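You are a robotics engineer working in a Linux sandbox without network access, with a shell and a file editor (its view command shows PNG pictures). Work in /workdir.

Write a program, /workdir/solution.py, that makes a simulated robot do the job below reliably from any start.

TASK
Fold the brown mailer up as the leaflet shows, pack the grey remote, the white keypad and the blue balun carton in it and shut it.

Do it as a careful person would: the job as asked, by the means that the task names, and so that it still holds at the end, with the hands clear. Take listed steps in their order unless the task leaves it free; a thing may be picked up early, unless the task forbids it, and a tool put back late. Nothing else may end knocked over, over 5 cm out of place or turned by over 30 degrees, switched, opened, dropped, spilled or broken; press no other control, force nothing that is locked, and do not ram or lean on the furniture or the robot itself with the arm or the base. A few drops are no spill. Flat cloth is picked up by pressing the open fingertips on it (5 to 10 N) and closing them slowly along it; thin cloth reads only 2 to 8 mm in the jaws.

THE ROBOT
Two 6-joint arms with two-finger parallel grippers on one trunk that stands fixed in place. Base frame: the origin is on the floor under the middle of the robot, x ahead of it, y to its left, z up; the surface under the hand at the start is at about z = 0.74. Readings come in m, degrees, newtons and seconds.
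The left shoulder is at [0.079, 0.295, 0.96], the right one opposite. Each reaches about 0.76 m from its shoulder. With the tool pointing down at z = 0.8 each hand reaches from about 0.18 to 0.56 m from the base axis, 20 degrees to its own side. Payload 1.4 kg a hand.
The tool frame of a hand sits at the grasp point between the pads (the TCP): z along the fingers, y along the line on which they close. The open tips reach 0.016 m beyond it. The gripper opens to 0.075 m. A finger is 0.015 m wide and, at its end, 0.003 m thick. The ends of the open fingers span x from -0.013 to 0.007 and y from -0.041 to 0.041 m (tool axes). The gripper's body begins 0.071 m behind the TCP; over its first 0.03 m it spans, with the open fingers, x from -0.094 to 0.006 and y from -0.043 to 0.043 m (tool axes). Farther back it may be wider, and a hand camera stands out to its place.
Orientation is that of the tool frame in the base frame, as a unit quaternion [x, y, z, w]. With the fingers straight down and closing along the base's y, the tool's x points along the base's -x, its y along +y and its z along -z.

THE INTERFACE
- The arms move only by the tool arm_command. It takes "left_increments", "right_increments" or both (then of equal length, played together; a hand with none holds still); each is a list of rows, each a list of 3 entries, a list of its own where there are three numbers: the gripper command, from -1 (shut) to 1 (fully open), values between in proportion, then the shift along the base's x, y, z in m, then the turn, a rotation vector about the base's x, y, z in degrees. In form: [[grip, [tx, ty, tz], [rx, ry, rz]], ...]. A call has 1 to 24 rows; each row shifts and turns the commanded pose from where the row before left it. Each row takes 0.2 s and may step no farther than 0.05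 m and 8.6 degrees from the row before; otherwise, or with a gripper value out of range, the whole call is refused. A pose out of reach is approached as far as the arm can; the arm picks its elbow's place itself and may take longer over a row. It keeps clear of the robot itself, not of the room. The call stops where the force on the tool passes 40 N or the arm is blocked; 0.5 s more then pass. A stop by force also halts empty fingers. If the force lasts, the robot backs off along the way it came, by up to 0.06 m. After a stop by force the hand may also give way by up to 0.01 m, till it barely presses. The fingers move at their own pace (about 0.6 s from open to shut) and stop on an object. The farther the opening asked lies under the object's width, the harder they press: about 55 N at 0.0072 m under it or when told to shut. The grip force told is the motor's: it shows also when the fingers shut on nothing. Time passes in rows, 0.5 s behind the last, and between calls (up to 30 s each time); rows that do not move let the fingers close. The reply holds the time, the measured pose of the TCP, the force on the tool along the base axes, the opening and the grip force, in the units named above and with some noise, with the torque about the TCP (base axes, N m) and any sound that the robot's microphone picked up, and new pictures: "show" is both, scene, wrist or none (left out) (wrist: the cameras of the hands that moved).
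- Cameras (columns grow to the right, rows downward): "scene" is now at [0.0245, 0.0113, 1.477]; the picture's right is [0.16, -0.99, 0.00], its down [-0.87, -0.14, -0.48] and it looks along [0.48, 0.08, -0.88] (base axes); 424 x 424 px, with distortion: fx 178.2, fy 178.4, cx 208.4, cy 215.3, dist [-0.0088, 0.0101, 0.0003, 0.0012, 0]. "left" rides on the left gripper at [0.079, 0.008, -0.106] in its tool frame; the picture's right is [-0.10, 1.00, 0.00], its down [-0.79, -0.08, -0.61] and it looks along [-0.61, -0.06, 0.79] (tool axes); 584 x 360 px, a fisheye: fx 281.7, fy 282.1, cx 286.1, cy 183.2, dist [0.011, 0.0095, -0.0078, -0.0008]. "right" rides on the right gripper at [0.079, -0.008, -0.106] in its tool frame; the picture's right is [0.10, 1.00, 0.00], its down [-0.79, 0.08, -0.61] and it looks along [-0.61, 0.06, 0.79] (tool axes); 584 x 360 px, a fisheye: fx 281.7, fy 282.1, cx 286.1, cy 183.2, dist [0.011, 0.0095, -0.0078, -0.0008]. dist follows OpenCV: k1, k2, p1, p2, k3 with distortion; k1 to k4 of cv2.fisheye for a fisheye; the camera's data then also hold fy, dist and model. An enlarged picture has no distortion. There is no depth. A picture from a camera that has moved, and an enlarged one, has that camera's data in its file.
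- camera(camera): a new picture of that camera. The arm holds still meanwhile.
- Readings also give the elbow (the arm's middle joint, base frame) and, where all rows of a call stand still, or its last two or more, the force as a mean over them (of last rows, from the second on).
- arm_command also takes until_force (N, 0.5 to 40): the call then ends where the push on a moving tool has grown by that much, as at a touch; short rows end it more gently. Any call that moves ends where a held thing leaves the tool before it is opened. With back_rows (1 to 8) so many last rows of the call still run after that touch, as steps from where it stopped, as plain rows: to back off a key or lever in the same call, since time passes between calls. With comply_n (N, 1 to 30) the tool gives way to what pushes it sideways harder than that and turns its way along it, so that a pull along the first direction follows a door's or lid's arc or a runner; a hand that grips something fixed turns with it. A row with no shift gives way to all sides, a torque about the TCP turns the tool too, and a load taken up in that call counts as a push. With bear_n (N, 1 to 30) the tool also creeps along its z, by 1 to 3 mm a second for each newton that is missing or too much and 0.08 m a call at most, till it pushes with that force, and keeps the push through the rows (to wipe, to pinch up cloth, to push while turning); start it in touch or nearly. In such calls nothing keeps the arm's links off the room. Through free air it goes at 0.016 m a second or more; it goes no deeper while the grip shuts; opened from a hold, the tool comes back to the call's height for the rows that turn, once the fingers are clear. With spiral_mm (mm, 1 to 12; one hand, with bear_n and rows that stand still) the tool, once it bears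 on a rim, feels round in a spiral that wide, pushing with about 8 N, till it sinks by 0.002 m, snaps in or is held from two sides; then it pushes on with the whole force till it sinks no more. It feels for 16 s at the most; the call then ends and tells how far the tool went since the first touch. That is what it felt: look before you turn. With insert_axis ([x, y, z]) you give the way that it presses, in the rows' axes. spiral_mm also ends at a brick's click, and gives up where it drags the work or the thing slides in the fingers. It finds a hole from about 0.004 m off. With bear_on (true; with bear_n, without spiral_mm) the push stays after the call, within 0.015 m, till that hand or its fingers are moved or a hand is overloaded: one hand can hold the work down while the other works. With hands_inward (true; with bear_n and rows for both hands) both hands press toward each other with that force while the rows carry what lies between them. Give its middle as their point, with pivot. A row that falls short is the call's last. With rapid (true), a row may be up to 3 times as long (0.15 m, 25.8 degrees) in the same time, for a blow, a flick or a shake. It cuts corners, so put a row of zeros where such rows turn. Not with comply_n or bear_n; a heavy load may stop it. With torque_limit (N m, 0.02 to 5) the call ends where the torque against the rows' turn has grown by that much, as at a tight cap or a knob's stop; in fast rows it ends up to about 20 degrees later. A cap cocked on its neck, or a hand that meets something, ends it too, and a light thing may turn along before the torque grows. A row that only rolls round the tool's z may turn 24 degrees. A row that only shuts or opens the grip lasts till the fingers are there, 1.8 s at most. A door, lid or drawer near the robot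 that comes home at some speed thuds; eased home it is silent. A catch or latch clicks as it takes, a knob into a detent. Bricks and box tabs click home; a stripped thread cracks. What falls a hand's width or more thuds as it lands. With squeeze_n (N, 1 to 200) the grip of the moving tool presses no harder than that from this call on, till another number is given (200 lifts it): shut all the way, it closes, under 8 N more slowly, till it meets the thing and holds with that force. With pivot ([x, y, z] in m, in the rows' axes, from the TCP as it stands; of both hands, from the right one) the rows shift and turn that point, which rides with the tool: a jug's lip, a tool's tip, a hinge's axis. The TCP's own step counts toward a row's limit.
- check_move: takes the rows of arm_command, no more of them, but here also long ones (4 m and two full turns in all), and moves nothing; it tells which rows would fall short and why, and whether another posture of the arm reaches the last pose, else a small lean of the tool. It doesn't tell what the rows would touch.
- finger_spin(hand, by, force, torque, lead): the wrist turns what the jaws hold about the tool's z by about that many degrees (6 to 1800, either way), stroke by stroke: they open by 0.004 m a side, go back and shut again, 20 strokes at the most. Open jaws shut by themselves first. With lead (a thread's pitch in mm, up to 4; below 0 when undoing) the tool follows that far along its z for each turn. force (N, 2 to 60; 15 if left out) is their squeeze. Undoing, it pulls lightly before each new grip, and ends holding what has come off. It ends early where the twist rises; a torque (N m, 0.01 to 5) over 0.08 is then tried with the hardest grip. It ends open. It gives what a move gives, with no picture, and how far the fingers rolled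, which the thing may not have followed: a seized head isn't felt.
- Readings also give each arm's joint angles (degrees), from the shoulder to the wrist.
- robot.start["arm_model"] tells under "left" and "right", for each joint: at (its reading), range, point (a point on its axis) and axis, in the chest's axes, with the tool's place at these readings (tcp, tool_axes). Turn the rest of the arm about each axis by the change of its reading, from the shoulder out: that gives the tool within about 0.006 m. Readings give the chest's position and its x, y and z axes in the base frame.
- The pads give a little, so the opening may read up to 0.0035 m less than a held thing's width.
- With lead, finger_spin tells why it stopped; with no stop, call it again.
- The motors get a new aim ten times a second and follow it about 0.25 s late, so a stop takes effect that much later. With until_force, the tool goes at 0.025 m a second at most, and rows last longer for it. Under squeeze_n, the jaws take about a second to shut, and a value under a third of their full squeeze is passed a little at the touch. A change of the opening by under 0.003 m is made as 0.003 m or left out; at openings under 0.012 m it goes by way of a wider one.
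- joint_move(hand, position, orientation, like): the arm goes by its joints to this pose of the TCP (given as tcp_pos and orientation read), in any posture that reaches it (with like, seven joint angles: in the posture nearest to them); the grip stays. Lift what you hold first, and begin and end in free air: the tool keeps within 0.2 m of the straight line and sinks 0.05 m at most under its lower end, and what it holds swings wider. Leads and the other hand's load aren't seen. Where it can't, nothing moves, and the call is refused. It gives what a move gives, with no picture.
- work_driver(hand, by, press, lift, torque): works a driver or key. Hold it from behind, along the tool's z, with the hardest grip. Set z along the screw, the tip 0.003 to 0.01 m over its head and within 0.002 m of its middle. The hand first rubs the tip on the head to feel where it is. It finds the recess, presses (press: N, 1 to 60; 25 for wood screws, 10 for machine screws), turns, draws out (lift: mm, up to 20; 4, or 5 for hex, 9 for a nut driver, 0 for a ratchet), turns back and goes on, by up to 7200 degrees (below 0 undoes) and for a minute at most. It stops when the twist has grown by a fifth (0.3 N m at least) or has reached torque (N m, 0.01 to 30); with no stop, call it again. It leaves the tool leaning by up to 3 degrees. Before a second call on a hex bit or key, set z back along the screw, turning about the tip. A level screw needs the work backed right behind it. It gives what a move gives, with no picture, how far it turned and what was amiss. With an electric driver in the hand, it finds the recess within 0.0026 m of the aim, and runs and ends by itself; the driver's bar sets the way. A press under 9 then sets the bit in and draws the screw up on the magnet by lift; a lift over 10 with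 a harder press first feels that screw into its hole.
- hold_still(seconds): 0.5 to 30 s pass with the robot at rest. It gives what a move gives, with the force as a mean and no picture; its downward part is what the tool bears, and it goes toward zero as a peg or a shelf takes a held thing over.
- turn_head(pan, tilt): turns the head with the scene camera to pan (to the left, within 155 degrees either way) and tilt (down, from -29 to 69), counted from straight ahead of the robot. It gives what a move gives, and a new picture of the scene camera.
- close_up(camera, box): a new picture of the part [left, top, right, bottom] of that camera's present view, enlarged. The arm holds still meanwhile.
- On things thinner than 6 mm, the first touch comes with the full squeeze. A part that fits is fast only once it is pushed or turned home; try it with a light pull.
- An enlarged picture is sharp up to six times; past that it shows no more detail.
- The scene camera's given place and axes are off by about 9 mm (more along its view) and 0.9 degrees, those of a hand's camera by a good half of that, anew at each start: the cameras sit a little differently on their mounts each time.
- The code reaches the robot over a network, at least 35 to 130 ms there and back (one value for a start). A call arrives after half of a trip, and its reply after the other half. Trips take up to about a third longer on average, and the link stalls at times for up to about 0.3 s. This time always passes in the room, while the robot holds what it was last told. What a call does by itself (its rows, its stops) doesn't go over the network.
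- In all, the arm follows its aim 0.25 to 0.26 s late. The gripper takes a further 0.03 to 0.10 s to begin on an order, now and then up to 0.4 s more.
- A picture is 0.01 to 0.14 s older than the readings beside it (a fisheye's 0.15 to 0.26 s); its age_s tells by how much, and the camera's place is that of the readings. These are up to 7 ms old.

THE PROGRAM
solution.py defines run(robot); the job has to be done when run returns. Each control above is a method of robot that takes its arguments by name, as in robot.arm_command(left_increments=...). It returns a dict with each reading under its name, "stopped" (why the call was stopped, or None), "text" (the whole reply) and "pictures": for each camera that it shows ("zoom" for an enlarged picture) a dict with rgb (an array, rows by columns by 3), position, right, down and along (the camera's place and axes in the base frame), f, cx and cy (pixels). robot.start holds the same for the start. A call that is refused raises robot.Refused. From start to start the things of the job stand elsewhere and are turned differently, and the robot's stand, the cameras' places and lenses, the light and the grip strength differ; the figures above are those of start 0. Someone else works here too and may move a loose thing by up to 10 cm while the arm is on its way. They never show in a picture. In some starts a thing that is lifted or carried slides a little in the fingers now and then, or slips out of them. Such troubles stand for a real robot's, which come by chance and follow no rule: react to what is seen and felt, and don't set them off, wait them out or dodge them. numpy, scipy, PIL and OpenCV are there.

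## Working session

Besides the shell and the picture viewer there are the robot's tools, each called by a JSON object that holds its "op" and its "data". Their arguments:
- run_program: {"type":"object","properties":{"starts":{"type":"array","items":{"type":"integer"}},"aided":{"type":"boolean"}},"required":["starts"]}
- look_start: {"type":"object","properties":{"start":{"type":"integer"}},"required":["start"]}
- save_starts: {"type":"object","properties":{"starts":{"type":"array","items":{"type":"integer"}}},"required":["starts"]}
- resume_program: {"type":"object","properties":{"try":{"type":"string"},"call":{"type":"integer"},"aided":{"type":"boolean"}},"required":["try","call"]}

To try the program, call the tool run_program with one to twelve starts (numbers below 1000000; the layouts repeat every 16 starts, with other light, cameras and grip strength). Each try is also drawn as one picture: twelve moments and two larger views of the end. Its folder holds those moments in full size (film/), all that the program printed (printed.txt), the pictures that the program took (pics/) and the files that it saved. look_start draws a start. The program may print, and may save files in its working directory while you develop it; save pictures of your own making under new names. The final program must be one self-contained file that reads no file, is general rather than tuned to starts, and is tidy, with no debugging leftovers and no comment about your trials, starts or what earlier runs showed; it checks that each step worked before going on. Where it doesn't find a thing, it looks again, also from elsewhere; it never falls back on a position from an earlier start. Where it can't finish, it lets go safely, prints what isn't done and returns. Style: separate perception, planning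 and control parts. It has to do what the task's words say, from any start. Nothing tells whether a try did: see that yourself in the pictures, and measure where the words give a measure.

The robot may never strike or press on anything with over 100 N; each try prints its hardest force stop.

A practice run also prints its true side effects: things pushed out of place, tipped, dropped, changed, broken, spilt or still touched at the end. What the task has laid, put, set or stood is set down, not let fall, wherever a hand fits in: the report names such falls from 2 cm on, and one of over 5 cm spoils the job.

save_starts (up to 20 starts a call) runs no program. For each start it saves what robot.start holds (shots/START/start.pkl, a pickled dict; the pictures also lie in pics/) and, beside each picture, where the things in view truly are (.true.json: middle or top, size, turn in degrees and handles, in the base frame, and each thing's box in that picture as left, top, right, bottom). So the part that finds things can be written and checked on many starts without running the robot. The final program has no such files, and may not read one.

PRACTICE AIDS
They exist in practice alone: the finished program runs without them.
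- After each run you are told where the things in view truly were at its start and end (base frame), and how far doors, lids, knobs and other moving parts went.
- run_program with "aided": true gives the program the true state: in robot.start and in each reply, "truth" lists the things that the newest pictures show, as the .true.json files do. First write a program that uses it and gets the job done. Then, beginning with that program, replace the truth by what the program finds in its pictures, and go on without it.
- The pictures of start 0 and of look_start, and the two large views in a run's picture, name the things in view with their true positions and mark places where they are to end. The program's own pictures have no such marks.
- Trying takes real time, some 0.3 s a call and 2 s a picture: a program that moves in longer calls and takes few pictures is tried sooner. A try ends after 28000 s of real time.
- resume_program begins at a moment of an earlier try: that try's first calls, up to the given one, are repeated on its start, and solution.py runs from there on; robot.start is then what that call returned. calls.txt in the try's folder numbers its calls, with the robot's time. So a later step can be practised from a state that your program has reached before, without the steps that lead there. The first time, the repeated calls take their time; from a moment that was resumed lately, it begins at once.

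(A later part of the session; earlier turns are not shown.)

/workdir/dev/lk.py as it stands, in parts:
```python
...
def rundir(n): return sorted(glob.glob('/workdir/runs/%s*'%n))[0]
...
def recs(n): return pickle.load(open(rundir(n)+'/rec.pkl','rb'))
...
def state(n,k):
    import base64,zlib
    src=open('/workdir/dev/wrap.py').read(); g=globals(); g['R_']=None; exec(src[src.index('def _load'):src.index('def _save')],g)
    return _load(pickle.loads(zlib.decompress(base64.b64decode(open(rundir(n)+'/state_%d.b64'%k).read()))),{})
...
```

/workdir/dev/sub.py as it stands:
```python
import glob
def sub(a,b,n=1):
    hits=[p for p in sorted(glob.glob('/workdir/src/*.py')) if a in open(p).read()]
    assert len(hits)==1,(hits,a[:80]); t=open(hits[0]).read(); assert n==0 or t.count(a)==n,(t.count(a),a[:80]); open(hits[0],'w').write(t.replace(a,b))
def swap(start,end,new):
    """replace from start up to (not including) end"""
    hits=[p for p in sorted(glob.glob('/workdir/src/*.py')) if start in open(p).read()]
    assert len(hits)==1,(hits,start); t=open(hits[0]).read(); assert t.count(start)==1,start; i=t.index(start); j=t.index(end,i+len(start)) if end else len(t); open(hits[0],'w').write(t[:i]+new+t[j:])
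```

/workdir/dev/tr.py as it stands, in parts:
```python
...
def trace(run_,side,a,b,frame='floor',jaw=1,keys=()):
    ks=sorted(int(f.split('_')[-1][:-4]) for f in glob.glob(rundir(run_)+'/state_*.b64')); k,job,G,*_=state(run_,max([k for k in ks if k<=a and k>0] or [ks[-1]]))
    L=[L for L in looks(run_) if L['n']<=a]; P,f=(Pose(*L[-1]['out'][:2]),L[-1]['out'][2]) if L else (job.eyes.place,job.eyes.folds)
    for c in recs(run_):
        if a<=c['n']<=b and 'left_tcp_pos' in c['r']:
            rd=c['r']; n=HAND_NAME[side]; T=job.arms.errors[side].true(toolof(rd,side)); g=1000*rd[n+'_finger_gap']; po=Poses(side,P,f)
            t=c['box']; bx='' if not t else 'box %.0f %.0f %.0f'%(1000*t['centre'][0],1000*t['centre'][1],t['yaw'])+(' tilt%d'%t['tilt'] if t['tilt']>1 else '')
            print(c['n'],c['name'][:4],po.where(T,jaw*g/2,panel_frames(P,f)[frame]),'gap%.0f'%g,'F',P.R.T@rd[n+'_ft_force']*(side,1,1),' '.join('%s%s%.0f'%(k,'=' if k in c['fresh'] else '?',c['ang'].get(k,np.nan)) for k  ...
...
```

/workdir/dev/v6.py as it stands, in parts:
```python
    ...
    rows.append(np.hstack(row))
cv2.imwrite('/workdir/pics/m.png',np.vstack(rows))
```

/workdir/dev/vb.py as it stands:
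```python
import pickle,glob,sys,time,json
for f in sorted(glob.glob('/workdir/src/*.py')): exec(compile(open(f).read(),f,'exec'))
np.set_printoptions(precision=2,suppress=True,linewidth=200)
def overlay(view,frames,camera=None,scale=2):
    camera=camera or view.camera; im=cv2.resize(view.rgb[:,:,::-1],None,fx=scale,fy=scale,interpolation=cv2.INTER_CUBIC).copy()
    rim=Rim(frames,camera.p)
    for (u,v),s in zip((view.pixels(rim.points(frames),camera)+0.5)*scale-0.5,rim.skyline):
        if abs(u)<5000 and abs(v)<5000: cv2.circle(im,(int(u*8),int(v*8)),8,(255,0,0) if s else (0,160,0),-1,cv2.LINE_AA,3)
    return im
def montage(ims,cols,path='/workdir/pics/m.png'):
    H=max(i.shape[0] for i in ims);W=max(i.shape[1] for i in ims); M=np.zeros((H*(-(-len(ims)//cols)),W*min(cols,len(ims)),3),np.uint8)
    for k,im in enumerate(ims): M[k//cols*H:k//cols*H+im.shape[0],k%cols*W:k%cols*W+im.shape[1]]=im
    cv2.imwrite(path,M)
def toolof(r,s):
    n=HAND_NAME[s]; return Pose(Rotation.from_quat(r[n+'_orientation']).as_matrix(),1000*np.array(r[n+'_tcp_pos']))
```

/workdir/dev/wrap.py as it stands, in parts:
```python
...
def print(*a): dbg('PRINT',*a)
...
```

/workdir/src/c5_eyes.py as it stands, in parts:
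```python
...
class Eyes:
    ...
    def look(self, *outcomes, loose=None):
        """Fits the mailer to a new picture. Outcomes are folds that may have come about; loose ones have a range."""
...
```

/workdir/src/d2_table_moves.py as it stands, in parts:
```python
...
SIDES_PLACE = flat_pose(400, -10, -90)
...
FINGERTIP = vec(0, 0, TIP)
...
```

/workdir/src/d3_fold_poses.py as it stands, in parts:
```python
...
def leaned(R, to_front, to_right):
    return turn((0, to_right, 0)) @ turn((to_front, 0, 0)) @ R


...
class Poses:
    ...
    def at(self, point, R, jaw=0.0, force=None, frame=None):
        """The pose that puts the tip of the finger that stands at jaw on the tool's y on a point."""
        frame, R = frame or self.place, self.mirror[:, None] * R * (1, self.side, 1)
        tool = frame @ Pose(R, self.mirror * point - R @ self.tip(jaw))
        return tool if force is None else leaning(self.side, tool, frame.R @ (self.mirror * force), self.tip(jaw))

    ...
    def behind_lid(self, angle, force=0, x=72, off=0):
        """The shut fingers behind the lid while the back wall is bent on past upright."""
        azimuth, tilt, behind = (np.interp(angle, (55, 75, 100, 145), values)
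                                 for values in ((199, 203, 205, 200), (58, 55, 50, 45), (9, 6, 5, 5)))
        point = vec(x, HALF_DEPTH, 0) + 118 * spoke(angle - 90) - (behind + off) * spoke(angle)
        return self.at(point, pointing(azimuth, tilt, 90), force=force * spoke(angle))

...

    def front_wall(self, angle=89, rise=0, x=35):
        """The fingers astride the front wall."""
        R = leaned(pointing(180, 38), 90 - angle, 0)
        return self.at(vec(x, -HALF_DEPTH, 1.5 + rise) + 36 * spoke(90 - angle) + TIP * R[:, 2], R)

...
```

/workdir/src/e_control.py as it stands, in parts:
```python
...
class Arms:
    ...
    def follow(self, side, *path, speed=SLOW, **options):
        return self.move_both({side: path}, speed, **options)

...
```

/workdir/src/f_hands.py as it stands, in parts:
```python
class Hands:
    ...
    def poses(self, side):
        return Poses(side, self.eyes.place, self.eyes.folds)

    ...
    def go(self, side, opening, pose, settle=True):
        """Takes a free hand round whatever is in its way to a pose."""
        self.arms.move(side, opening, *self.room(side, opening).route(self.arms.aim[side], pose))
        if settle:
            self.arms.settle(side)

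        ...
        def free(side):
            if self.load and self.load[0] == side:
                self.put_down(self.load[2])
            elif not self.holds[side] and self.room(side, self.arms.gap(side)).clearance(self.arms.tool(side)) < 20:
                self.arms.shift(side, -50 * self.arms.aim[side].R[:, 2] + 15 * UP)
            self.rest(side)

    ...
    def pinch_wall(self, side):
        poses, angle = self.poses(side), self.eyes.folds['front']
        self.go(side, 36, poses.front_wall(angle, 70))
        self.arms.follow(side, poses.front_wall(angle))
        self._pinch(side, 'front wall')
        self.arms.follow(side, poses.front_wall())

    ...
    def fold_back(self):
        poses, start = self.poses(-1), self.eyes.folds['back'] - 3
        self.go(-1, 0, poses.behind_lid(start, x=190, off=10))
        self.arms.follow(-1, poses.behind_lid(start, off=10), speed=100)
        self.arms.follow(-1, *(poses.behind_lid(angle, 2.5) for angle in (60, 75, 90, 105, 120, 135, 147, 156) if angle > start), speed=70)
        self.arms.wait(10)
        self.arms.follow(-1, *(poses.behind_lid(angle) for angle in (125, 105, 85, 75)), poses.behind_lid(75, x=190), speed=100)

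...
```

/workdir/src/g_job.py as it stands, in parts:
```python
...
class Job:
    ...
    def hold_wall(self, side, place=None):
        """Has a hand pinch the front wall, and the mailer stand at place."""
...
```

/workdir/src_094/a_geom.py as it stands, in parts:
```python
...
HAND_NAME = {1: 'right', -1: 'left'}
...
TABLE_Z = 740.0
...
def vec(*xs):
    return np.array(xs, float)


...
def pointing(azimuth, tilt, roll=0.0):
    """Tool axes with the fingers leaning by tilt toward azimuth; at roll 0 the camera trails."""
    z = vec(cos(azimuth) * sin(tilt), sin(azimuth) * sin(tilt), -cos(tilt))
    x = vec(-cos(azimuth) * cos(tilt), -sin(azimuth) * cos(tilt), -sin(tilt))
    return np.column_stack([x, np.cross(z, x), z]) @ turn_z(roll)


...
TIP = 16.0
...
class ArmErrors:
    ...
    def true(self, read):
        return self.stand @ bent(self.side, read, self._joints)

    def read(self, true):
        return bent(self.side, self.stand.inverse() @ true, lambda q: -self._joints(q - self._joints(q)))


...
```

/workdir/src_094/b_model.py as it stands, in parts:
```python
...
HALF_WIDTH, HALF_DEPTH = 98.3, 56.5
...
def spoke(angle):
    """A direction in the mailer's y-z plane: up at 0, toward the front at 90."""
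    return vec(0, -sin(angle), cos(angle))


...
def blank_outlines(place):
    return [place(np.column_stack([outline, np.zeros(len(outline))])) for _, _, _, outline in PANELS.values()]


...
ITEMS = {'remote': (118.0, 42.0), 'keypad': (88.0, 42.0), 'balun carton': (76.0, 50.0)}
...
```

```bash
cd /workdir && cat > /tmp/e1.py <<'EOF'
exec(open('/workdir/dev/sub.py').read())
sub("""        point = vec(x, HALF_DEPTH, 0) + 118 * spoke(angle - 90) - (behind + off) * spoke(angle)
        return self.at(point, pointing(azimuth, tilt, 90), force=force * spoke(angle))""",
"""        radius = np.interp(angle, (75, 120), (118, 80))
        point = vec(x, HALF_DEPTH, 0) + radius * spoke(angle - 90) - (behind + off) * spoke(angle)
        return self.at(point, pointing(azimuth, tilt, 90), force=force * spoke(angle))""")
sub("""        self.arms.follow(-1, *(poses.behind_lid(angle, 2.5) for angle in (60, 75, 90, 105, 120, 135, 147, 156) if angle > start), speed=70)""",
"""        steps = ((60, 2.5), (75, 2.5), (90, 3), (105, 3), (120, 3.5), (135, 4), (148, 4))
        self.arms.follow(-1, *(poses.behind_lid(angle, force) for angle, force in steps if angle > start), speed=70)""")
sub("""    def front_wall(self, angle=89, rise=0, x=35):
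        \"\"\"The fingers astride the front wall.\"\"\"
        R = leaned(pointing(180, 38), 90 - angle, 0)
        return self.at(vec(x, -HALF_DEPTH, 1.5 + rise) + 36 * spoke(90 - angle) + TIP * R[:, 2], R)""",
"""    def front_wall(self, angle=89, rise=0, x=35):
        \"\"\"The fingers astride the front wall.\"\"\"
        R = leaned(pointing(180, 38), 90 - angle, 0)
        return self.at(vec(x, -HALF_DEPTH, 1.5) + (36 + rise) * spoke(90 - angle) + TIP * R[:, 2], R)""")
sub("""        self.go(side, 36, poses.front_wall(angle, 70))""","""        self.go(side, 44, poses.front_wall(angle, 70))""")
EOF
python3 /tmp/e1.py && cat dev/mk.sh && cat > /tmp/x1.py <<'EOF'
def body(job):
    _G['k']=3; job.fold_back(); job.hold_wall(-1,SIDES_PLACE); job.eyes.look(loose={'back':(55,100)})
EOF
dev/mk.sh 99 runs/095_start79/state_209.b64 /tmp/x1.py
```

```text
#!/bin/bash
# mk.sh UPTO [statefile|-] [extra files]
cd /workdir; U=${1:-99}; S=${2:--}; shift; shift
( cat src/*.py dev/rec.py dev/wrap.py; echo "UPTO=$U"; if [ "$S" = - ]; then echo "STATE=None"; else echo "STATE='$(cat $S)'"; fi; [ $# -gt 0 ] && cat "$@" ) > solution.py; python3 -m py_compile solution.py
```

{"op": "resume_program", "data": {"try": "095_start79", "call": 209, "aided": true}}

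```text
start 79: the program ran to its end; ended at 389 s after 33 calls; force stops 0; side effects: spares box front is still touched; picture: runs/096_start79/film.png
truly, at the start (base frame, m): brown mailer middle [0.391, -0.139, 0.741], turned -63.0 degrees; grey remote middle [0.368, 0.186, 0.748], turned 131.0 degrees; brown mailer inside top [0.395, -0.137, 0.743], turned -63.0 degrees; white keypad middle [0.377, -0.414, 0.748], turned 75.0 degrees; blue balun carton middle [0.575, -0.298, 0.748], turned -132.0 degrees; brown mailer left wall top middle [0.313, 0.011, 0.742], turned to 0.0 degrees (shut 90.0, open 0.0); brown mailer left inner wall middle [0.297, 0.043, 0.742], turned to 0.0 degrees (shut 90.0, open 0.0); brown mailer left outer wall middle [0.33, -0.022, 0.742], turned to 0.0 degrees (shut 90.0, open 0.0); brown mailer left front ear middle [0.257, -0.073, 0.742], turned to -0.0 degrees (shut 90.0, open 0.0); brown mailer left back ear middle [0.415, 0.008, 0.741], turned to 0.0 degrees (shut 90.0, open 0.0); brown mailer right front ear middle [0.368, -0.286, 0.742], turned to -0.0 degrees (shut 90.0, open 0.0); brown mailer front wall middle [0.312, -0.18, 0.742], turned to 0.0 degrees (shut 90.0, open 0.0); brown mailer back wall middle [0.471, -0.097, 0.741], turned to 0.0 degrees (shut 90.0, open 0.0); brown mailer right outer wall middle [0.452, -0.256, 0.742], turned to 0.0 degrees (shut 90.0, open 0.0); brown mailer left lid wing middle [0.498, 0.042, 0.742], turned to 0.0 degrees (shut 90.0, open 0.0); brown mailer right wall top middle [0.469, -0.289, 0.742], turned to 0.0 degrees (shut 90.0, open 0.0)
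truly, at the end (base frame, m): brown mailer middle [0.401, -0.002, 0.742], turned -88.0 degrees; grey remote middle [0.315, 0.319, 0.748], turned 106.0 degrees; brown mailer inside top [0.405, -0.002, 0.743], turned -88.0 degrees; white keypad middle [0.377, -0.414, 0.748], turned 75.0 degrees; blue balun carton middle [0.577, -0.408, 0.748], turned -28.0 degrees; brown mailer front wall middle [0.343, -0.004, 0.776], turned to 87.4 degrees (shut 90.0, open 0.0); brown mailer left front ear middle [0.338, 0.116, 0.775], turned to -1.2 degrees (shut 90.0, open 0.0); brown mailer left outer wall middle [0.396, 0.13, 0.742], turned to 0.6 degrees (shut 90.0, open 0.0); brown mailer back wall middle [0.463, 0.0, 0.775], turned to 80.7 degrees (shut 90.0, open 0.0); brown mailer left back ear middle [0.461, 0.12, 0.773], turned to -5.9 degrees (shut 90.0, open 0.0); brown mailer left wall top middle [0.395, 0.166, 0.743], turned to 0.0 degrees (shut 90.0, open 0.0); brown mailer right front ear middle [0.347, -0.124, 0.775], turned to -1.2 degrees (shut 90.0, open 0.0); brown mailer lid middle [0.475, 0.0, 0.862], turned to 2.6 degrees (shut 90.0, open 0.0); brown mailer left lid wing middle [0.471, 0.112, 0.862], turned to 2.3 degrees (shut 90.0, open 0.0); brown mailer left inner wall middle [0.394, 0.203, 0.743], turned to -0.0 degrees (shut 90.0, open 0.0); brown mailer right outer wall middle [0.405, -0.134, 0.742], turned to 0.1 degrees (shut 90.0, open 0.0)
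truly, parts that move: brown mailer left wall top turns from 90 (shut) to 0 (open) degrees: 0 at the start, -0.1 to 0 on the way, 0 at the end; brown mailer left inner wall turns from 90 (shut) to 0 (open) degrees: 0 at the start, 0 to 0 on the way, -0 at the end; brown mailer left outer wall turns from 90 (shut) to 0 (open) degrees: 0 at the start, -0.1 to 2.6 on the way, 0.6 at the end; brown mailer left front ear turns from 90 (shut) to 0 (open) degrees: -0 at the start, -1.6 to -0 on the way, -1.2 at the end; brown mailer left back ear turns from 90 (shut) to 0 (open) degrees: 0 at the start, -18 to 0.1 on the way, -5.9 at the end; brown mailer right front ear turns from 90 (shut) to 0 (open) degrees: -0 at the start, -1.6 to 0.2 on the way, -1.2 at the end; brown mailer front wall turns from 90 (shut) to 0 (open) degrees: 0 at the start, 0 to 135.3 on the way, 87.4 at the end; brown mailer back wall turns from 90 (shut) to 0 (open) degrees: 0 at the start, -0.1 to 88.8 on the way, 80.7 at the end
```

```bash
cd /workdir && cut -c1-150 runs/096_start79/log.txt; python3 - <<'EOF'
exec(open('/workdir/dev/tr.py').read().split("if __name__=='__main__' and sys.argv[0].endswith('tr.py')")[0])
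import shutil; shutil.copy('/workdir/runs/095_start79/state_191.b64','/workdir/runs/096_start79/')
trace('096_start79',-1,224,240,'floor',0,('front','back','lid','bearL'))
EOF
```

```text
-- the back folded #209
> press 1 side flap #209-218 t340 
  look #219  (451,20,-62) q0.88 err 1,1,-0.1 front=66/76 back=47/44
> fold_back #219-228 t367 
  look #230  (449,18,-62) q0.98 err 2,0,-0.5 front=76/76 back=83/84
> pinch_wall -1 #232-239 t386 
> shift_mailer -1 (400,-10,-90) #239-240 t388 
  look #241  (405,-12,-90) q0.96 err 1,2,-0.5 back=80/81
  look #242  (405,-12,-90) q0.96 err 2,2,-0.6 back=80/81
224 arm_ [189. 156.  67.] gap0 F [ 1. -2. -1.] front?76 back?44 lid?1 bearL=0 box 447 30 -61  
225 arm_ [ 70. 154.  69.] gap0 F [ 3. -9.  3.] front?76 back=49 lid=1 bearL=0 box 447 30 -61  
226 arm_ [71. -9. 51.] gap0 F [7. 7. 9.] front?76 back?49 lid=16 bearL=-5 box 446 29 -60  
227 hold [ 71. -11.  49.] gap0 F [3. 2. 5.] front?76 back?49 lid=10 bearL=-18 box 446 29 -60  
228 arm_ [188.  93. 111.] gap0 F [-1.  7. -2.] front?76 back?49 lid?10 bearL=-6 box 446 29 -60  
229 arm_ [340.   9. 175.] gap0 F [-1.  4.  1.] front=76 back=84 lid=3 bearL?-6 box 446 29 -60  
231 arm_ [343.  10. 175.] gap0 F [-0.  4. -1.] front=76 back=84 lid=3 bearL?-6 box 446 28 -60  
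232 arm_ [343.   9. 175.] gap0 F [0. 2. 1.] front?76 back?84 lid=3 bearL=-6 box 446 28 -60  
233 arm_ [ 23. -82.  90.] gap44 F [ 3. -1.  2.] front=76 back=84 lid=3 bearL=-6 box 446 28 -60  
234 hold [ 22. -81.  91.] gap44 F [ 1. -0.  2.] front=76 back=84 lid=3 bearL=-6 box 446 28 -60  
235 arm_ [ 24. -81.  92.] gap44 F [-1. -0. -3.] front=76 back=84 lid=3 bearL=-6 box 446 28 -60  
236 hold [ 24. -81.  91.] gap44 F [-1.  1. -4.] front=76 back=84 lid=3 bearL=-6 box 446 28 -60  
237 arm_ [ 27. -65.  24.] gap44 F [-0. -1.  3.] front=76 back=84 lid=3 bearL=-6 box 446 28 -60  
238 arm_ [ 26. -65.  25.] gap2 F [ 1. -0.  3.] front=76 back=84 lid=3 bearL=-6 box 446 28 -60  
239 arm_ [ 22. -52.  29.] gap2 F [ 4. -1.  2.] front=85 back=82 lid=3 bearL=-6 box 455 30 -59 tilt2  
240 arm_ [ 45. -93.  27.] gap2 F [ 4. -3.  2.] front=87 back=81 lid=3 bearL=-6 box 401 -2 -88  
```

View /workdir/runs/096_start79/film.png

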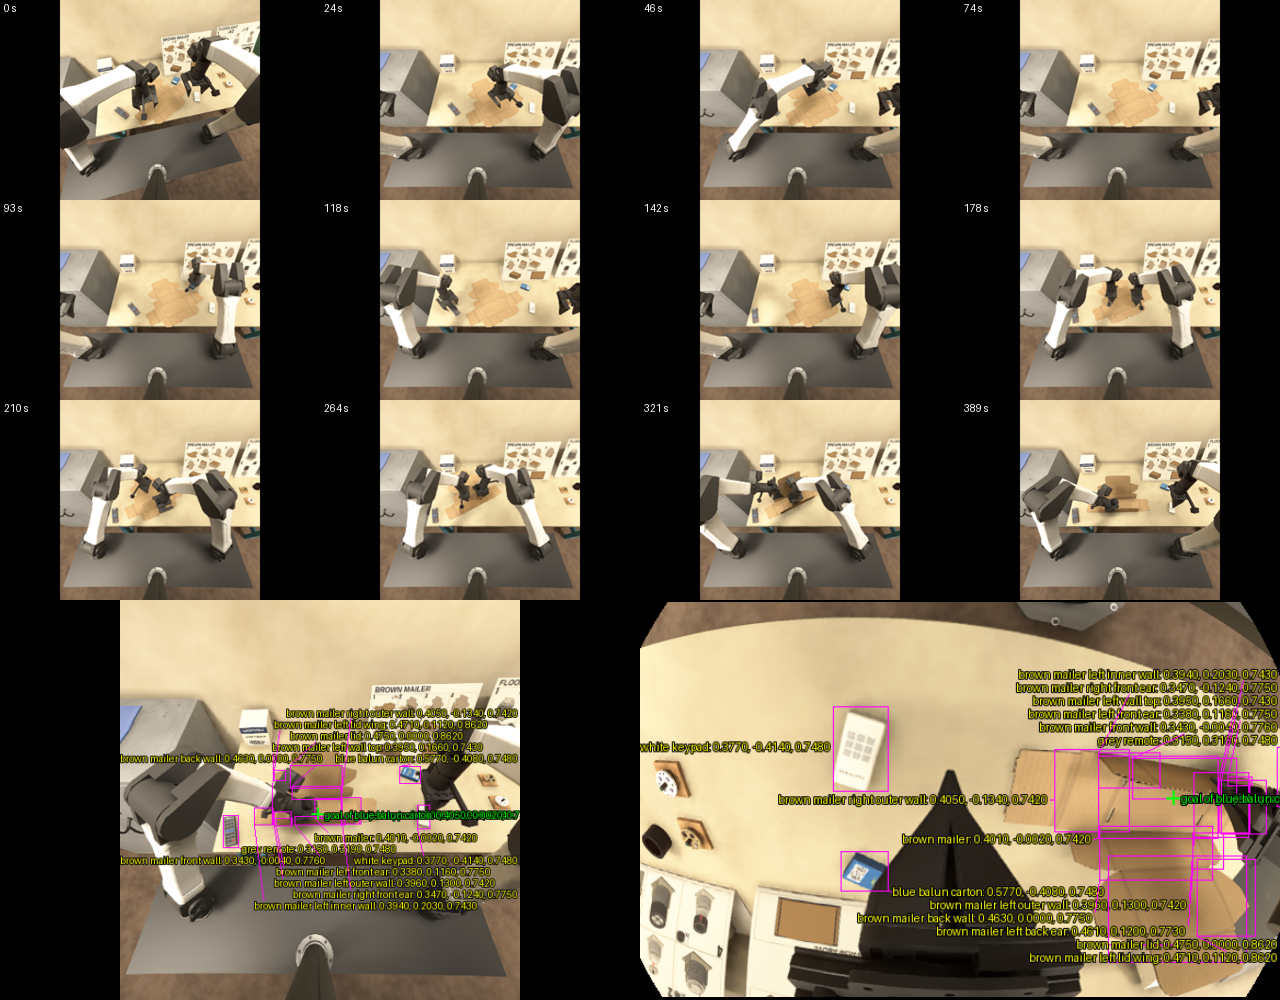

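```bash
cd /workdir && sed -n '/blank in the middle/,$p' runs/095_start69/log.txt | grep look | cut -c1-50 | head -24 | awk '{printf "%s %s; ", $2,$3}'; echo; cut -c1-130 runs/095_start76/log.txt | head -75
```

```text
#135 (424,8,-78); #151 (424,9,-78); #169 (424,9,-77); #186 (424,9,-77); #206 (424,10,-77); #226 (423,10,-77); #243 (423,10,-77); #263 (423,10,-77); #280 (423,11,-77); #299 (423,11,-77); #317 (423,11,-76); #334 (423,11,-76); #353 (423,11,-76); #373 (423,12,-76); #389 (423,12,-76); #409 (423,12,-76); #427 (423,12,-76); #446 (423,12,-76); #465 (423,12,-76); #484 (423,12,-76); #503 (422,12,-76); #522 (422,12,-76); 
-- the arms calibrated #0
  look #4  (490,-119,31) q0.89  
  item #6 remote (410,234,176) 
  item #7 keypad (520,-352,14) 
  item #8 balun carton (388,-366,15) 
> look_round #8-46 t70 
  look #47  (490,-119,31) q0.89  
gauge [-0.6 -9.5  0. ] -0.7
-- the items found #47
  look #50  (489,-130,28) q0.90 err 0,-0,0.0 
  item #52 remote (422,226,174) err 4,0,1
  item #53 keypad (508,-362,11) err 2,-3,-6
  item #54 balun carton (376,-372,14) err 0,-0,-0
-- the remote out of the way #54
> take -1 remote (0, -15, 15, -30, 30) #54-66 t93 
> put_down (398,0,-105) #66-71 t101 
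  look #75  (488,-130,28) q0.90 err -0,-0,0.0 
  item #77 remote (400,0,74) err 1,-3,-0
  item #82 remote None 
  item #85 remote (400,0,74) err 1,-3,-0
> take 1 remote (0, -15, 15, -30, 30) #79-94 t131 
> put_down (398,0,-15) #94-99 t140 
  look #103  (489,-130,28) q0.90 err 0,-0,0.0 
  item #105 remote None 
  item #106 remote None 
  item #107 remote None 
  item #112 remote None 
  item #112 remote None 
  item #115 remote None 
  item #115 remote None 
  item #119 remote (404,-2,164) err 11,-6,-1
> search remote #109-119 t162 
  item #122 remote (394,8,165) err -1,1,-0
> take 1 remote (0, -15, 15, -30, 30) #119-131 t179 
> put_down (374,-60,165) #131-136 t186 
  look #140  (488,-130,28) q0.89 err -0,-0,0.1 
  item #142 remote None 
  item #143 remote None 
  item #144 remote None 
  item #149 remote (380,-50,166) err 4,11,1
> search remote #146-149 t198 
  item #152 remote None 
  item #155 remote None 
  item #156 remote None 
  item #157 remote None 
> take 1 remote (0, -15, 15, -30, 30) #149-157 SETBACK the remote is not where the hand can take it
PRINT Setback, the remote out of the way: the remote is not where the hand can take it
> withdraw #157-158 t209 
  look #161  (488,-130,28) q0.89 err -0,-0,0.1 
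  item #163 remote (376,-58,164) err 2,2,-1
  item #168 remote None 
  item #171 remote (376,-58,164) err 2,2,-1
> take 1 remote (0, -15, 15, -30, 30) #165-183 t237 
> put_down (470,-456,180) #183-188 t246 
  look #192  (488,-130,28) q0.90 err -0,-0,0.0 
  item #194 remote (466,-458,0) err -1,-1,-1
-- the blank in the middle #196
  STOP 214 stopped in row 3 (left hand): the force on the tool passed its limit at 43 N (the readings
> slide  #196-214 SETBACK stopped in row 3 (left hand): the force on the tool passed its limit at 43 N (the readings are from afte
PRINT Setback, the blank in the middle: stopped in row 3 (left hand): the force on the tool passed its limit at 43 N (the readings
> withdraw #214-218 t286 
  STOP 235 stopped in row 3 (left hand): the force on the tool passed its limit at 46 N (the readings
> slide  #218-235 SETBACK stopped in row 3 (left hand): the force on the tool passed its limit at 46 N (the readings are from afte
PRINT Setback, the blank in the middle: stopped in row 3 (left hand): the force on the tool passed its limit at 46 N (the readings
> withdraw #235-239 t319 
  STOP 256 stopped in row 3 (left hand): the force on the tool passed its limit at 43 N (the readings
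> slide  #239-256 SETBACK stopped in row 3 (left hand): the force on the tool passed its limit at 43 N (the readings are from afte
PRINT Setback, the blank in the middle: stopped in row 3 (left hand): the force on the tool passed its limit at 43 N (the readings
  NOTE 260 heard : thud, thud
> withdraw #256-260 t351 
  STOP 276 stopped in row 3 (left hand): the force on the tool passed its limit at 42 N (the readings
> slide  #260-276 SETBACK stopped in row 3 (left hand): the force on the tool passed its limit at 42 N (the readings are from afte
PRINT Setback, the blank in the middle: stopped in row 3 (left hand): the force on the tool passed its limit at 42 N (the readings
> withdraw #276-280 t383 
  STOP 298 stopped in row 3 (left hand): the force on the tool passed its limit at 48 N (the readings
```

```bash
cd /workdir && cat > dev/dr.py <<'EOF'
exec(open('/workdir/dev/lk.py').read().split("if __name__")[0])
np.set_printoptions(precision=0,suppress=True,linewidth=220)
run_,a,b=sys.argv[1],int(sys.argv[2]),int(sys.argv[3])
ks=sorted(int(f.split('_')[-1][:-4]) for f in glob.glob(rundir(run_)+'/state_*.b64')); k,job,G,*_=state(run_,max([k for k in ks if k<=a and k>0] or [ks[-1]]))
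for c in recs(run_):
    if a<=c['n']<=b and 'left_tcp_pos' in c['r']:
        rd=c['r']; s=''
        for side in (-1,1):
            T=job.arms.errors[side].true(toolof(rd,side)); s+=' %s F%s |'%(T(FINGERTIP)-(0,0,TABLE_Z),np.array(rd[HAND_NAME[side]+'_ft_force']))
        t=c['box']; kw={k:v for k,v in c.get('kw',c.get('a',{})).items() if 'incr' not in k and k!='show'}
        print(c['n'],c['name'][:4],s,'' if not t else '%.0f %.0f %.0f'%(1000*t['centre'][0],1000*t['centre'][1],t['yaw']),list(kw)[:1],(rd['stopped'] or '')[11:40])
EOF
python3 dev/dr.py 095_start76 199 214; python3 dev/dr.py 095_start69 136 168; cat dev/rec.py | head -40
```

```text
199 arm_  [242. 480. 205.] F[-1. -0. -0.] | [ 498. -227.   47.] F[ 3.  2. -0.] | 489 -120 29 [] 
200 hold  [242. 480. 205.] F[ 0. -1. -1.] | [ 498. -226.   46.] F[4. 2. 0.] | 489 -120 29 ['seconds'] 
201 arm_  [242. 480. 205.] F[ 0.  0. -1.] | [ 496. -226.   47.] F[ 9.  0. -2.] | 489 -120 29 [] 
202 arm_  [242. 480. 205.] F[-1. -1. -1.] | [ 493. -225.   23.] F[-1. -0.  2.] | 489 -120 29 [] 
203 arm_  [503. -58.  50.] F[-7.  6. -0.] | [ 496. -225.   21.] F[-0.  1.  1.] | 489 -120 29 [] 
204 hold  [500. -56.  48.] F[-0.  0.  1.] | [ 496. -225.   21.] F[ 0. -0.  1.] | 489 -120 29 ['seconds'] 
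205 arm_  [496. -55.  45.] F[ 9. -6. -1.] | [ 496. -225.   21.] F[ 1. -0.  1.] | 489 -120 29 [] 
206 hold  [497. -54.  46.] F[ 8. -7. -2.] | [ 496. -225.   21.] F[ 0. -1.  2.] | 489 -120 29 ['seconds'] 
207 arm_  [498. -57.  50.] F[-3.  3. -2.] | [ 496. -225.   21.] F[ 0. -0.  1.] | 489 -120 29 [] 
208 arm_  [494. -52.  23.] F[ 0. -0.  2.] | [ 496. -225.   21.] F[-1.  1.  1.] | 489 -120 29 [] 
209 arm_  [497. -55.  22.] F[-1.  1.  0.] | [ 496. -225.    3.] F[-9. -1.  2.] | 489 -120 29 ['until_force'] row 7 (right hand): the force
210 arm_  [497. -55.   6.] F[-8.  7.  2.] | [ 496. -225.    2.] F[-0. -0.  2.] | 489 -120 29 ['until_force'] row 7 (left hand): the force 
211 arm_  [496. -54.   3.] F[ 0. -1.  9.] | [ 496. -224.    1.] F[-8. -2.  4.] | 489 -120 29 ['bear_n'] 
212 arm_  [455.  41.   2.] F[ 2. -6. 10.] | [ 420. -107.    1.] F[ 2. -4.  5.] | 435 -32 18 ['bear_n'] 
213 arm_  [430.  65.  -0.] F[ 4. -6.  9.] | [411. -85.   1.] F[-1. -1.  5.] | 420 -13 21 ['bear_n'] 
214 arm_  [436.  60.   3.] F[-3.  1. 13.] | [410. -86.   5.] F[ 0. -1.  2.] | 420 -13 21 [] row 3 (left hand): the force 
136 arm_  [301. 329. 171.] F[ 4.  1. -1.] | [369. -64.  49.] F[-4. -3.  1.] | 426 11 -77 [] 
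137 hold  [301. 329. 171.] F[ 3. -1. -1.] | [368. -63.  50.] F[-6. -3.  1.] | 426 11 -77 ['seconds'] 
138 arm_  [301. 329. 171.] F[ 3.  1. -0.] | [370. -65.  48.] F[-3. -2.  1.] | 426 11 -77 [] 
139 hold  [301. 329. 171.] F[ 4. -0. -1.] | [370. -66.  48.] F[-2. -1.  2.] | 426 11 -77 ['seconds'] 
140 arm_  [301. 329. 171.] F[ 3. -0.  1.] | [367. -67.  24.] F[0. 0. 2.] | 426 11 -77 [] 
141 arm_  [426.  96.  48.] F[-4.  3.  0.] | [370. -65.  23.] F[-1.  0.  2.] | 426 11 -77 [] 
142 hold  [424.  96.  48.] F[-8.  3.  2.] | [370. -66.  23.] F[-0. -1.  2.] | 426 11 -77 ['seconds'] 
143 arm_  [422.  97.  21.] F[-0.  1.  2.] | [370. -66.  23.] F[-1.  0.  2.] | 426 11 -77 [] 
144 arm_  [425.  95.  20.] F[-1. -0. -0.] | [369. -67.   2.] F[5. 3. 2.] | 426 11 -77 ['until_force'] row 7 (right hand): the force
145 arm_  [423.  95.   3.] F[ 4. -2.  2.] | [369. -67.   2.] F[-0.  0.  1.] | 426 11 -77 ['until_force'] row 7 (left hand): the force 
146 arm_  [423.  95.   2.] F[-7.  3.  6.] | [369. -67.   1.] F[-3. -2.  5.] | 426 11 -77 ['bear_n'] 
147 arm_  [422.  96.   3.] F[ 6. -2.  6.] | [458. -66.   2.] F[-10.  -4.   4.] | 426 11 -77 ['bear_n'] 
148 arm_  [422.  98.   3.] F[ 6. -3.  7.] | [468. -63.   2.] F[-10.  -4.   3.] | 426 11 -77 ['bear_n'] 
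149 arm_  [300. 329. 166.] F[ 4.  0. -0.] | [ 304. -332.  170.] F[ 3. -0.  1.] | 426 11 -77 [] 
152 arm_  [300. 329. 166.] F[ 4.  0. -0.] | [366. -64.  45.] F[-4. -3. -0.] | 426 11 -77 [] 
153 hold  [300. 329. 166.] F[ 4. -1.  1.] | [365. -64.  45.] F[-6. -4.  1.] | 426 11 -77 ['seconds'] 
154 arm_  [300. 329. 166.] F[3. 0. 1.] | [370. -64.  48.] F[-5. -3.  1.] | 426 11 -77 [] 
155 hold  [299. 329. 166.] F[ 3. -0. -0.] | [369. -65.  48.] F[-5. -4.  0.] | 426 11 -77 ['seconds'] 
156 arm_  [299. 329. 166.] F[ 3.  0. -1.] | [367. -66.  22.] F[ 1. -1.  3.] | 426 11 -77 [] 
157 arm_  [424.  94.  51.] F[-7.  3.  0.] | [370. -64.  21.] F[-1. -0.  2.] | 426 11 -77 [] 
158 hold  [423.  95.  52.] F[-6.  4.  0.] | [370. -64.  21.] F[ 1. -0.  2.] | 426 11 -77 ['seconds'] 
159 arm_  [423.  96.  47.] F[-3.  2.  2.] | [370. -64.  21.] F[-0.  0.  1.] | 426 11 -77 [] 
160 hold  [424.  97.  47.] F[-3.  2.  2.] | [370. -64.  21.] F[ 0. -1.  2.] | 426 11 -77 ['seconds'] 
161 arm_  [421.  98.  22.] F[ 0. -0.  2.] | [370. -64.  21.] F[ 0. -0.  1.] | 426 11 -77 [] 
162 arm_  [424.  96.  21.] F[-0.  1.  1.] | [371. -65.   2.] F[-5. -3.  1.] | 426 11 -77 ['until_force'] row 7 (right hand): the force
163 arm_  [423.  95.   4.] F[-5.  2.  1.] | [370. -65.   2.] F[0. 0. 1.] | 426 11 -77 ['until_force'] row 7 (left hand): the force 
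164 arm_  [423.  96.   3.] F[-4.  3.  4.] | [370. -65.   1.] F[4. 3. 6.] | 426 11 -77 ['bear_n'] 
165 arm_  [422.  97.   2.] F[ 6. -3.  6.] | [457. -61.   2.] F[-10.  -3.   4.] | 426 11 -77 ['bear_n'] 
166 arm_  [422.  98.   3.] F[ 5. -3.  5.] | [466. -60.   2.] F[-8. -3.  6.] | 426 11 -77 ['bear_n'] 
167 arm_  [299. 327. 169.] F[ 4.  0. -0.] | [ 299. -326.  166.] F[ 3. -0.  1.] | 425 11 -77 [] 


import pickle as _pickle
np.set_printoptions(precision=1, suppress=True, linewidth=200)
_LOG = open('log.txt', 'w')
def dbg(*a):
    _LOG.write(' '.join(('%.1f' % x) if isinstance(x, float) else str(x) for x in a) + '\n'); _LOG.flush()
_NAMES = {'front wall': 'front', 'back wall': 'back', 'lid': 'lid', 'tuck flap': 'tuck'}
for _s, _k in (('right', 'R'), ('left', 'L')):
    _NAMES.update({_s + ' front ear': 'fear' + _k, _s + ' back ear': 'bear' + _k, _s + ' outer wall': 'outer' + _k, _s + ' wall top': 'top' + _k, _s + ' inner wall': 'inner' + _k, _s + ' lid wing': 'wing' + _k})
class Rec:
    """dev wrapper: keeps truth, logs stops and saves a record of calls"""
    def __init__(s, robot, fresh=True):
        s._r = robot; s.Refused = robot.Refused; s.truth = {}; s.ang = {}; s.calls = []; s.n = 0; s.t = 0; s.fresh = set()
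        s.start = dict(robot.start); s._take('start', {}, robot.start)
    def _take(s, name, kw, r):
        s.t = r.get('time_s', s.t)
        if r.get('truth'): s.fresh = set()
        for t in r.get('truth', []) or []:
            n = t['name'].replace('brown mailer ', ''); s.truth[n] = t
            if 'now' in t: s.ang[_NAMES.get(n, n)] = t['now']; s.fresh.add(_NAMES.get(n, n))
        if r.get('stopped') and 'until_force' not in kw: dbg('  STOP', s.n, r['stopped'][:90])
        for k, v in r.items():
            if k not in ('text', 'stopped') and (isinstance(v, str) or 'sound' in k) and 'times' not in k and 'stopped in' not in k and 'so far' not in k and k not in ('taken', 'stops so far') and s.__dict__.setdefault('notes', []).append(k) is None and (s.notes.count(k) < 4 or k == 'heard'): dbg('  NOTE', s.n, k, ':', str(v)[:150])
        s.calls.append(dict(n=s.n, name=name, kw=kw, ang=dict(s.ang), fresh=set(s.fresh), box=s.truth.get('brown mailer'),
                            r={k: v for k, v in r.items() if k not in ('pictures', 'text', 'truth', 'arm_model')}, pics=list(r.get('pictures', {}) or {}),
                            items={k: v for k, v in s.truth.items() if k in ('grey remote', 'white keypad', 'blue balun carton')}))
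    def __getattr__(s, name):
        f = getattr(s._r, name)
        def call(**kw):
            r = f(**kw); s.n += 1; s._take(name, kw, r); return r
        return call
    def save(s): _pickle.dump(s.calls, open('rec.pkl', 'wb'))
    def box(s):
        t = s.truth['brown mailer']; B = flat_pose(1000 * t['centre'][0], 1000 * t['centre'][1], t['yaw'])
        return B @ Pose(None, (0, -56.5 * (1 - cos(t['tilt'])), 0))
    def show(s, tag=''):
        t = s.truth.get('brown mailer')
        if t: dbg(tag, '#%d t%.0f' % (s.n, s.t), ' '.join('%s%s=%.0f' % (k, '' if k in s.fresh else '?', v) for k, v in s.ang.items() if abs(v) > 0.9), '| box', int(t['centre'][0] * 1000), int(t['centre'][1] * 1000), t['yaw'], ('tilt %s' % t['tilt']) if t['tilt'] else '')
    def zoom(s, X, half_mm):
```

```bash
cd /workdir && python3 - <<'EOF'
exec(open('/workdir/dev/lk.py').read().split("if __name__")[0])
np.set_printoptions(precision=1,suppress=True,linewidth=220)
for c in recs('095_start76'):
    if 211<=c['n']<=214:
        print(c['n'],{k:v for k,v in c['kw'].items() if 'incr' not in k})
        for s in ('left','right'):
            print('  ',s,[(np.round(1000*np.array(r[1])).astype(int).tolist(),np.round(r[2]).astype(int).tolist()) for r in c['kw'][s+'_increments']][:6], c['r'][s+'_joint angles'],c['r'][s+'_tcp_pos'],c['r'][s+'_moment'])
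        if c['n']>=213: print({k:v for k,v in c['r'].items() if isinstance(v,str)})
EOF
```

```text
211 {'show': 'none', 'bear_n': 4}
   left [([1, 0, 0], [0, 0, 0]), ([0, 0, 0], [0, 0, 0])] [39.8, 66.7, 0.0, 52.6, 40.2, 92.7, -15.3] [0.4947, -0.0366, 0.7575] [-0.02, 0.08, -0.03]
   right [([0, 2, 0], [0, 0, 0]), ([0, 0, 0], [0, 0, 0])] [9.7, 60.1, 0.0, 65.2, 53.6, 89.1, 9.1] [0.4964, -0.2157, 0.7576] [-0.03, 0.0, 0.07]
212 {'show': 'none', 'bear_n': 4}
   left [([-6, 9, 4], [-1, 0, -1]), ([-7, 10, 0], [0, 0, 0]), ([-7, 11, 0], [0, 0, 0]), ([-7, 11, 0], [0, 0, 0]), ([-7, 11, 0], [0, 0, 0]), ([-7, 11, 0], [0, 0, 0])] [33.5, 41.0, 0.0, 108.3, -0.2, 89.1, -21.2] [0.4492, 0.0582, 0.7515] [-0.05, -0.03, 0.11]
   right [([-5, 11, 3], [0, 0, 0]), ([-7, 11, 0], [0, 0, 0]), ([-7, 11, 0], [0, 0, 0]), ([-7, 11, 0], [0, 0, 0]), ([-7, 11, 0], [0, 0, 0]), ([-7, 11, 0], [0, 0, 0])] [27.7, 51.9, 0.0, 81.1, 46.2, 91.3, 25.7] [0.4174, -0.0953, 0.7586] [-0.1, -0.02, 0.07]
213 {'show': 'none', 'bear_n': 4}
   left [([-10, 8, 0], [0, 0, 0]), ([-10, 8, 0], [0, 0, 0]), ([-10, 8, 0], [0, 0, 0]), ([-10, 8, 0], [0, 0, 0])] [32.8, 35.7, 0.0, 121.6, -11.0, 88.8, -22.1] [0.4228, 0.0817, 0.7487] [-0.07, -0.08, 0.09]
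   right [([-7, 10, -1], [0, 1, 0]), ([0, 0, 0], [0, 0, 0]), ([0, 0, 0], [0, 0, 0]), ([0, 0, 0], [0, 0, 0])] [29.5, 52.4, 0.0, 80.4, 46.3, 88.3, 28.5] [0.4083, -0.0736, 0.7584] [-0.07, -0.04, 0.05]
{}
214 {'show': 'none'}
   left [([14, -11, 0], [1, 1, 1]), ([18, -13, 3], [0, 0, 0]), ([2, 0, 30], [0, 0, 0]), ([0, 0, 27], [0, 0, 0]), ([-16, 33, 13], [2, 3, 7]), ([-15, 30, 14], [1, 3, 6])] [33.1, 36.9, 0.0, 115.9, -3.4, 89.2, -22.0] [0.4292, 0.0765, 0.7528] [-0.03, 0.05, -0.03]
   right [([0, 0, 8], [0, 0, 0]), ([0, -1, 28], [0, 0, 0]), ([0, 0, 28], [0, 0, 0]), ([-10, -31, 12], [0, -1, 1]), ([-13, -32, 13], [0, 0, 0]), ([-13, -32, 14], [-1, 0, 0])] [29.5, 52.0, 0.0, 80.3, 47.1, 88.4, 28.5] [0.4074, -0.0741, 0.7622] [-0.02, 0.04, 0.03]
{'stopped': 'stopped in row 3 (left hand): the force on the tool passed its limit at 43 N (the readings are from after the stop); the commanded pose is now the measured one', 'stops so far': '1, the hardest at 43 N', 'stopped in row 3 (left hand)': 'the force on the tool passed its limit at 43 N (the readings are from after the stop); the commanded pose is now the measured one'}
```

```bash
cd /workdir && cat > dev/pm.py <<'EOF'
exec(open('/workdir/dev/lk.py').read().split("if __name__")[0])
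def states(run_): return sorted(int(f.split('_')[-1][:-4]) for f in glob.glob(rundir(run_)+'/state_*.b64'))
def planmap(job,extra=(),label=''):
    e=job.eyes; im=np.zeros(e.free.shape+(3,),np.uint8); im[e.free]=(200,200,200)
    if job.reserved is not None: im[job.reserved]=im[job.reserved]*(0.6,0.6,1)+(0,0,50)
    im=cv2.resize(im,None,fx=2,fy=2,interpolation=0)
    def poly(P,c): cv2.polylines(im,[np.round((P[:,:2]-e.plan.low)/e.plan.cell*2).astype(np.int32)[:,::-1].copy()],True,c,1)
    for o in blank_outlines(e.place): poly(o,(0,90,160))
    box=lambda item,P: P(np.array([(1,1,0),(1,-1,0),(-1,-1,0),(-1,1,0)])*(*np.array(ITEMS[item])/2,0))
    for item,P in e.items.items(): poly(box(item,P),(255,0,0))
    for item,P in extra: poly(box(item,P),(0,160,0))
    im=im[::-1,::-1].copy(); cv2.putText(im,label,(5,15),0,0.5,(0,255,255),1); return im
if __name__=='__main__' and sys.argv[0].endswith('pm.py'):
    ims=[]
    for r_ in sys.argv[1:]:
        k=[k for k in states(r_) if k>48][0]; ims.append(planmap(state(r_,k)[1],label=r_))
    cv2.imwrite('/workdir/pics/m.png',np.vstack([np.hstack(ims[i:i+2]) for i in range(0,len(ims),2)]))
EOF
python3 dev/pm.py 095_start74 095_start75 095_start76 095_start78 094_start70 095_start77; grep -h "^> \(take\|put_down\|slide\)\|^--" runs/095_start7[458]/log.txt | cut -c1-50 | sed 's/(0, -15.*//' | tr '\n' ' ' | cut -c1-2500
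```

```text
-- the arms calibrated #0 -- the items found #47 -- the keypad out of the way #54 > take 1 keypad  > put_down (290,-408,0) #68-73 t104  -- the balun carton out of the way #81 > take 1 balun carton  > put_down (494,-372,-90) #96-101 t137  -- the remote out of the way #109 > take -1 remote  > put_down (398,0,-15) #123-128 t175  > take -1 remote  > put_down (398,0,-105) #151-156 t213  > take -1 remote  > put_down (398,0,-15) #179-184 t250  > take 1 remote  > put_down (398,0,-30) #207-213 t289  > take 1 remote  > put_down (398,0,-15) #238-243 t339  > take -1 remote  > put_down (398,0,-105) #266-271 t376  > take 1 remote  > put_down (398,0,-15) #297-302 t418  > take 1 remote  > put_down (398,0,-30) #325-330 t456  -- the arms calibrated #0 -- the items found #47 -- the balun carton out of the way #54 > take 1 balun carton  > put_down (518,-540,-135) #69-74 t104  -- the keypad out of the way #82 > take 1 keypad  > put_down (530,-372,-150) #94-99 t133  > take 1 keypad  > put_down (542,-372,45) #122-127 t164  > take 1 keypad  > put_down (542,-372,45) #167-172 t213  > take 1 keypad  > put_down (542,-372,45) #192-197 t242  > take 1 keypad  > put_down (542,-372,45) #220-225 t273  > take 1 keypad  > put_down (542,-372,45) #247-253 t304  > take 1 keypad  > put_down (542,-372,45) #275-280 t335  > take 1 keypad  > put_down (542,-372,45) #302-307 t365  -- the arms calibrated #0 -- the items found #47 -- the balun carton out of the way #54 > slide  #54-64 t90  > slide  #71-82 t110  -- the remote out of the way #89 > take -1 remote  > put_down (398,0,-105) #101-106 t141  > take 1 remote  > put_down (398,0,-15) #131-136 t181  > take -1 remote  > put_down (398,0,-105) #159-164 t217  > take 1 remote  > put_down (398,0,-15) #190-195 t258  > take -1 remote  > put_down (398,0,-105)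 #218-223 t293  > take 1 remote  > put_down (398,0,-15) #250-255 t334  > take 1 remote  > put_down (398,0,-30) #280-285 t374  > take 1 remote  > put_down (398,0,-15) #311-316 t424  
```

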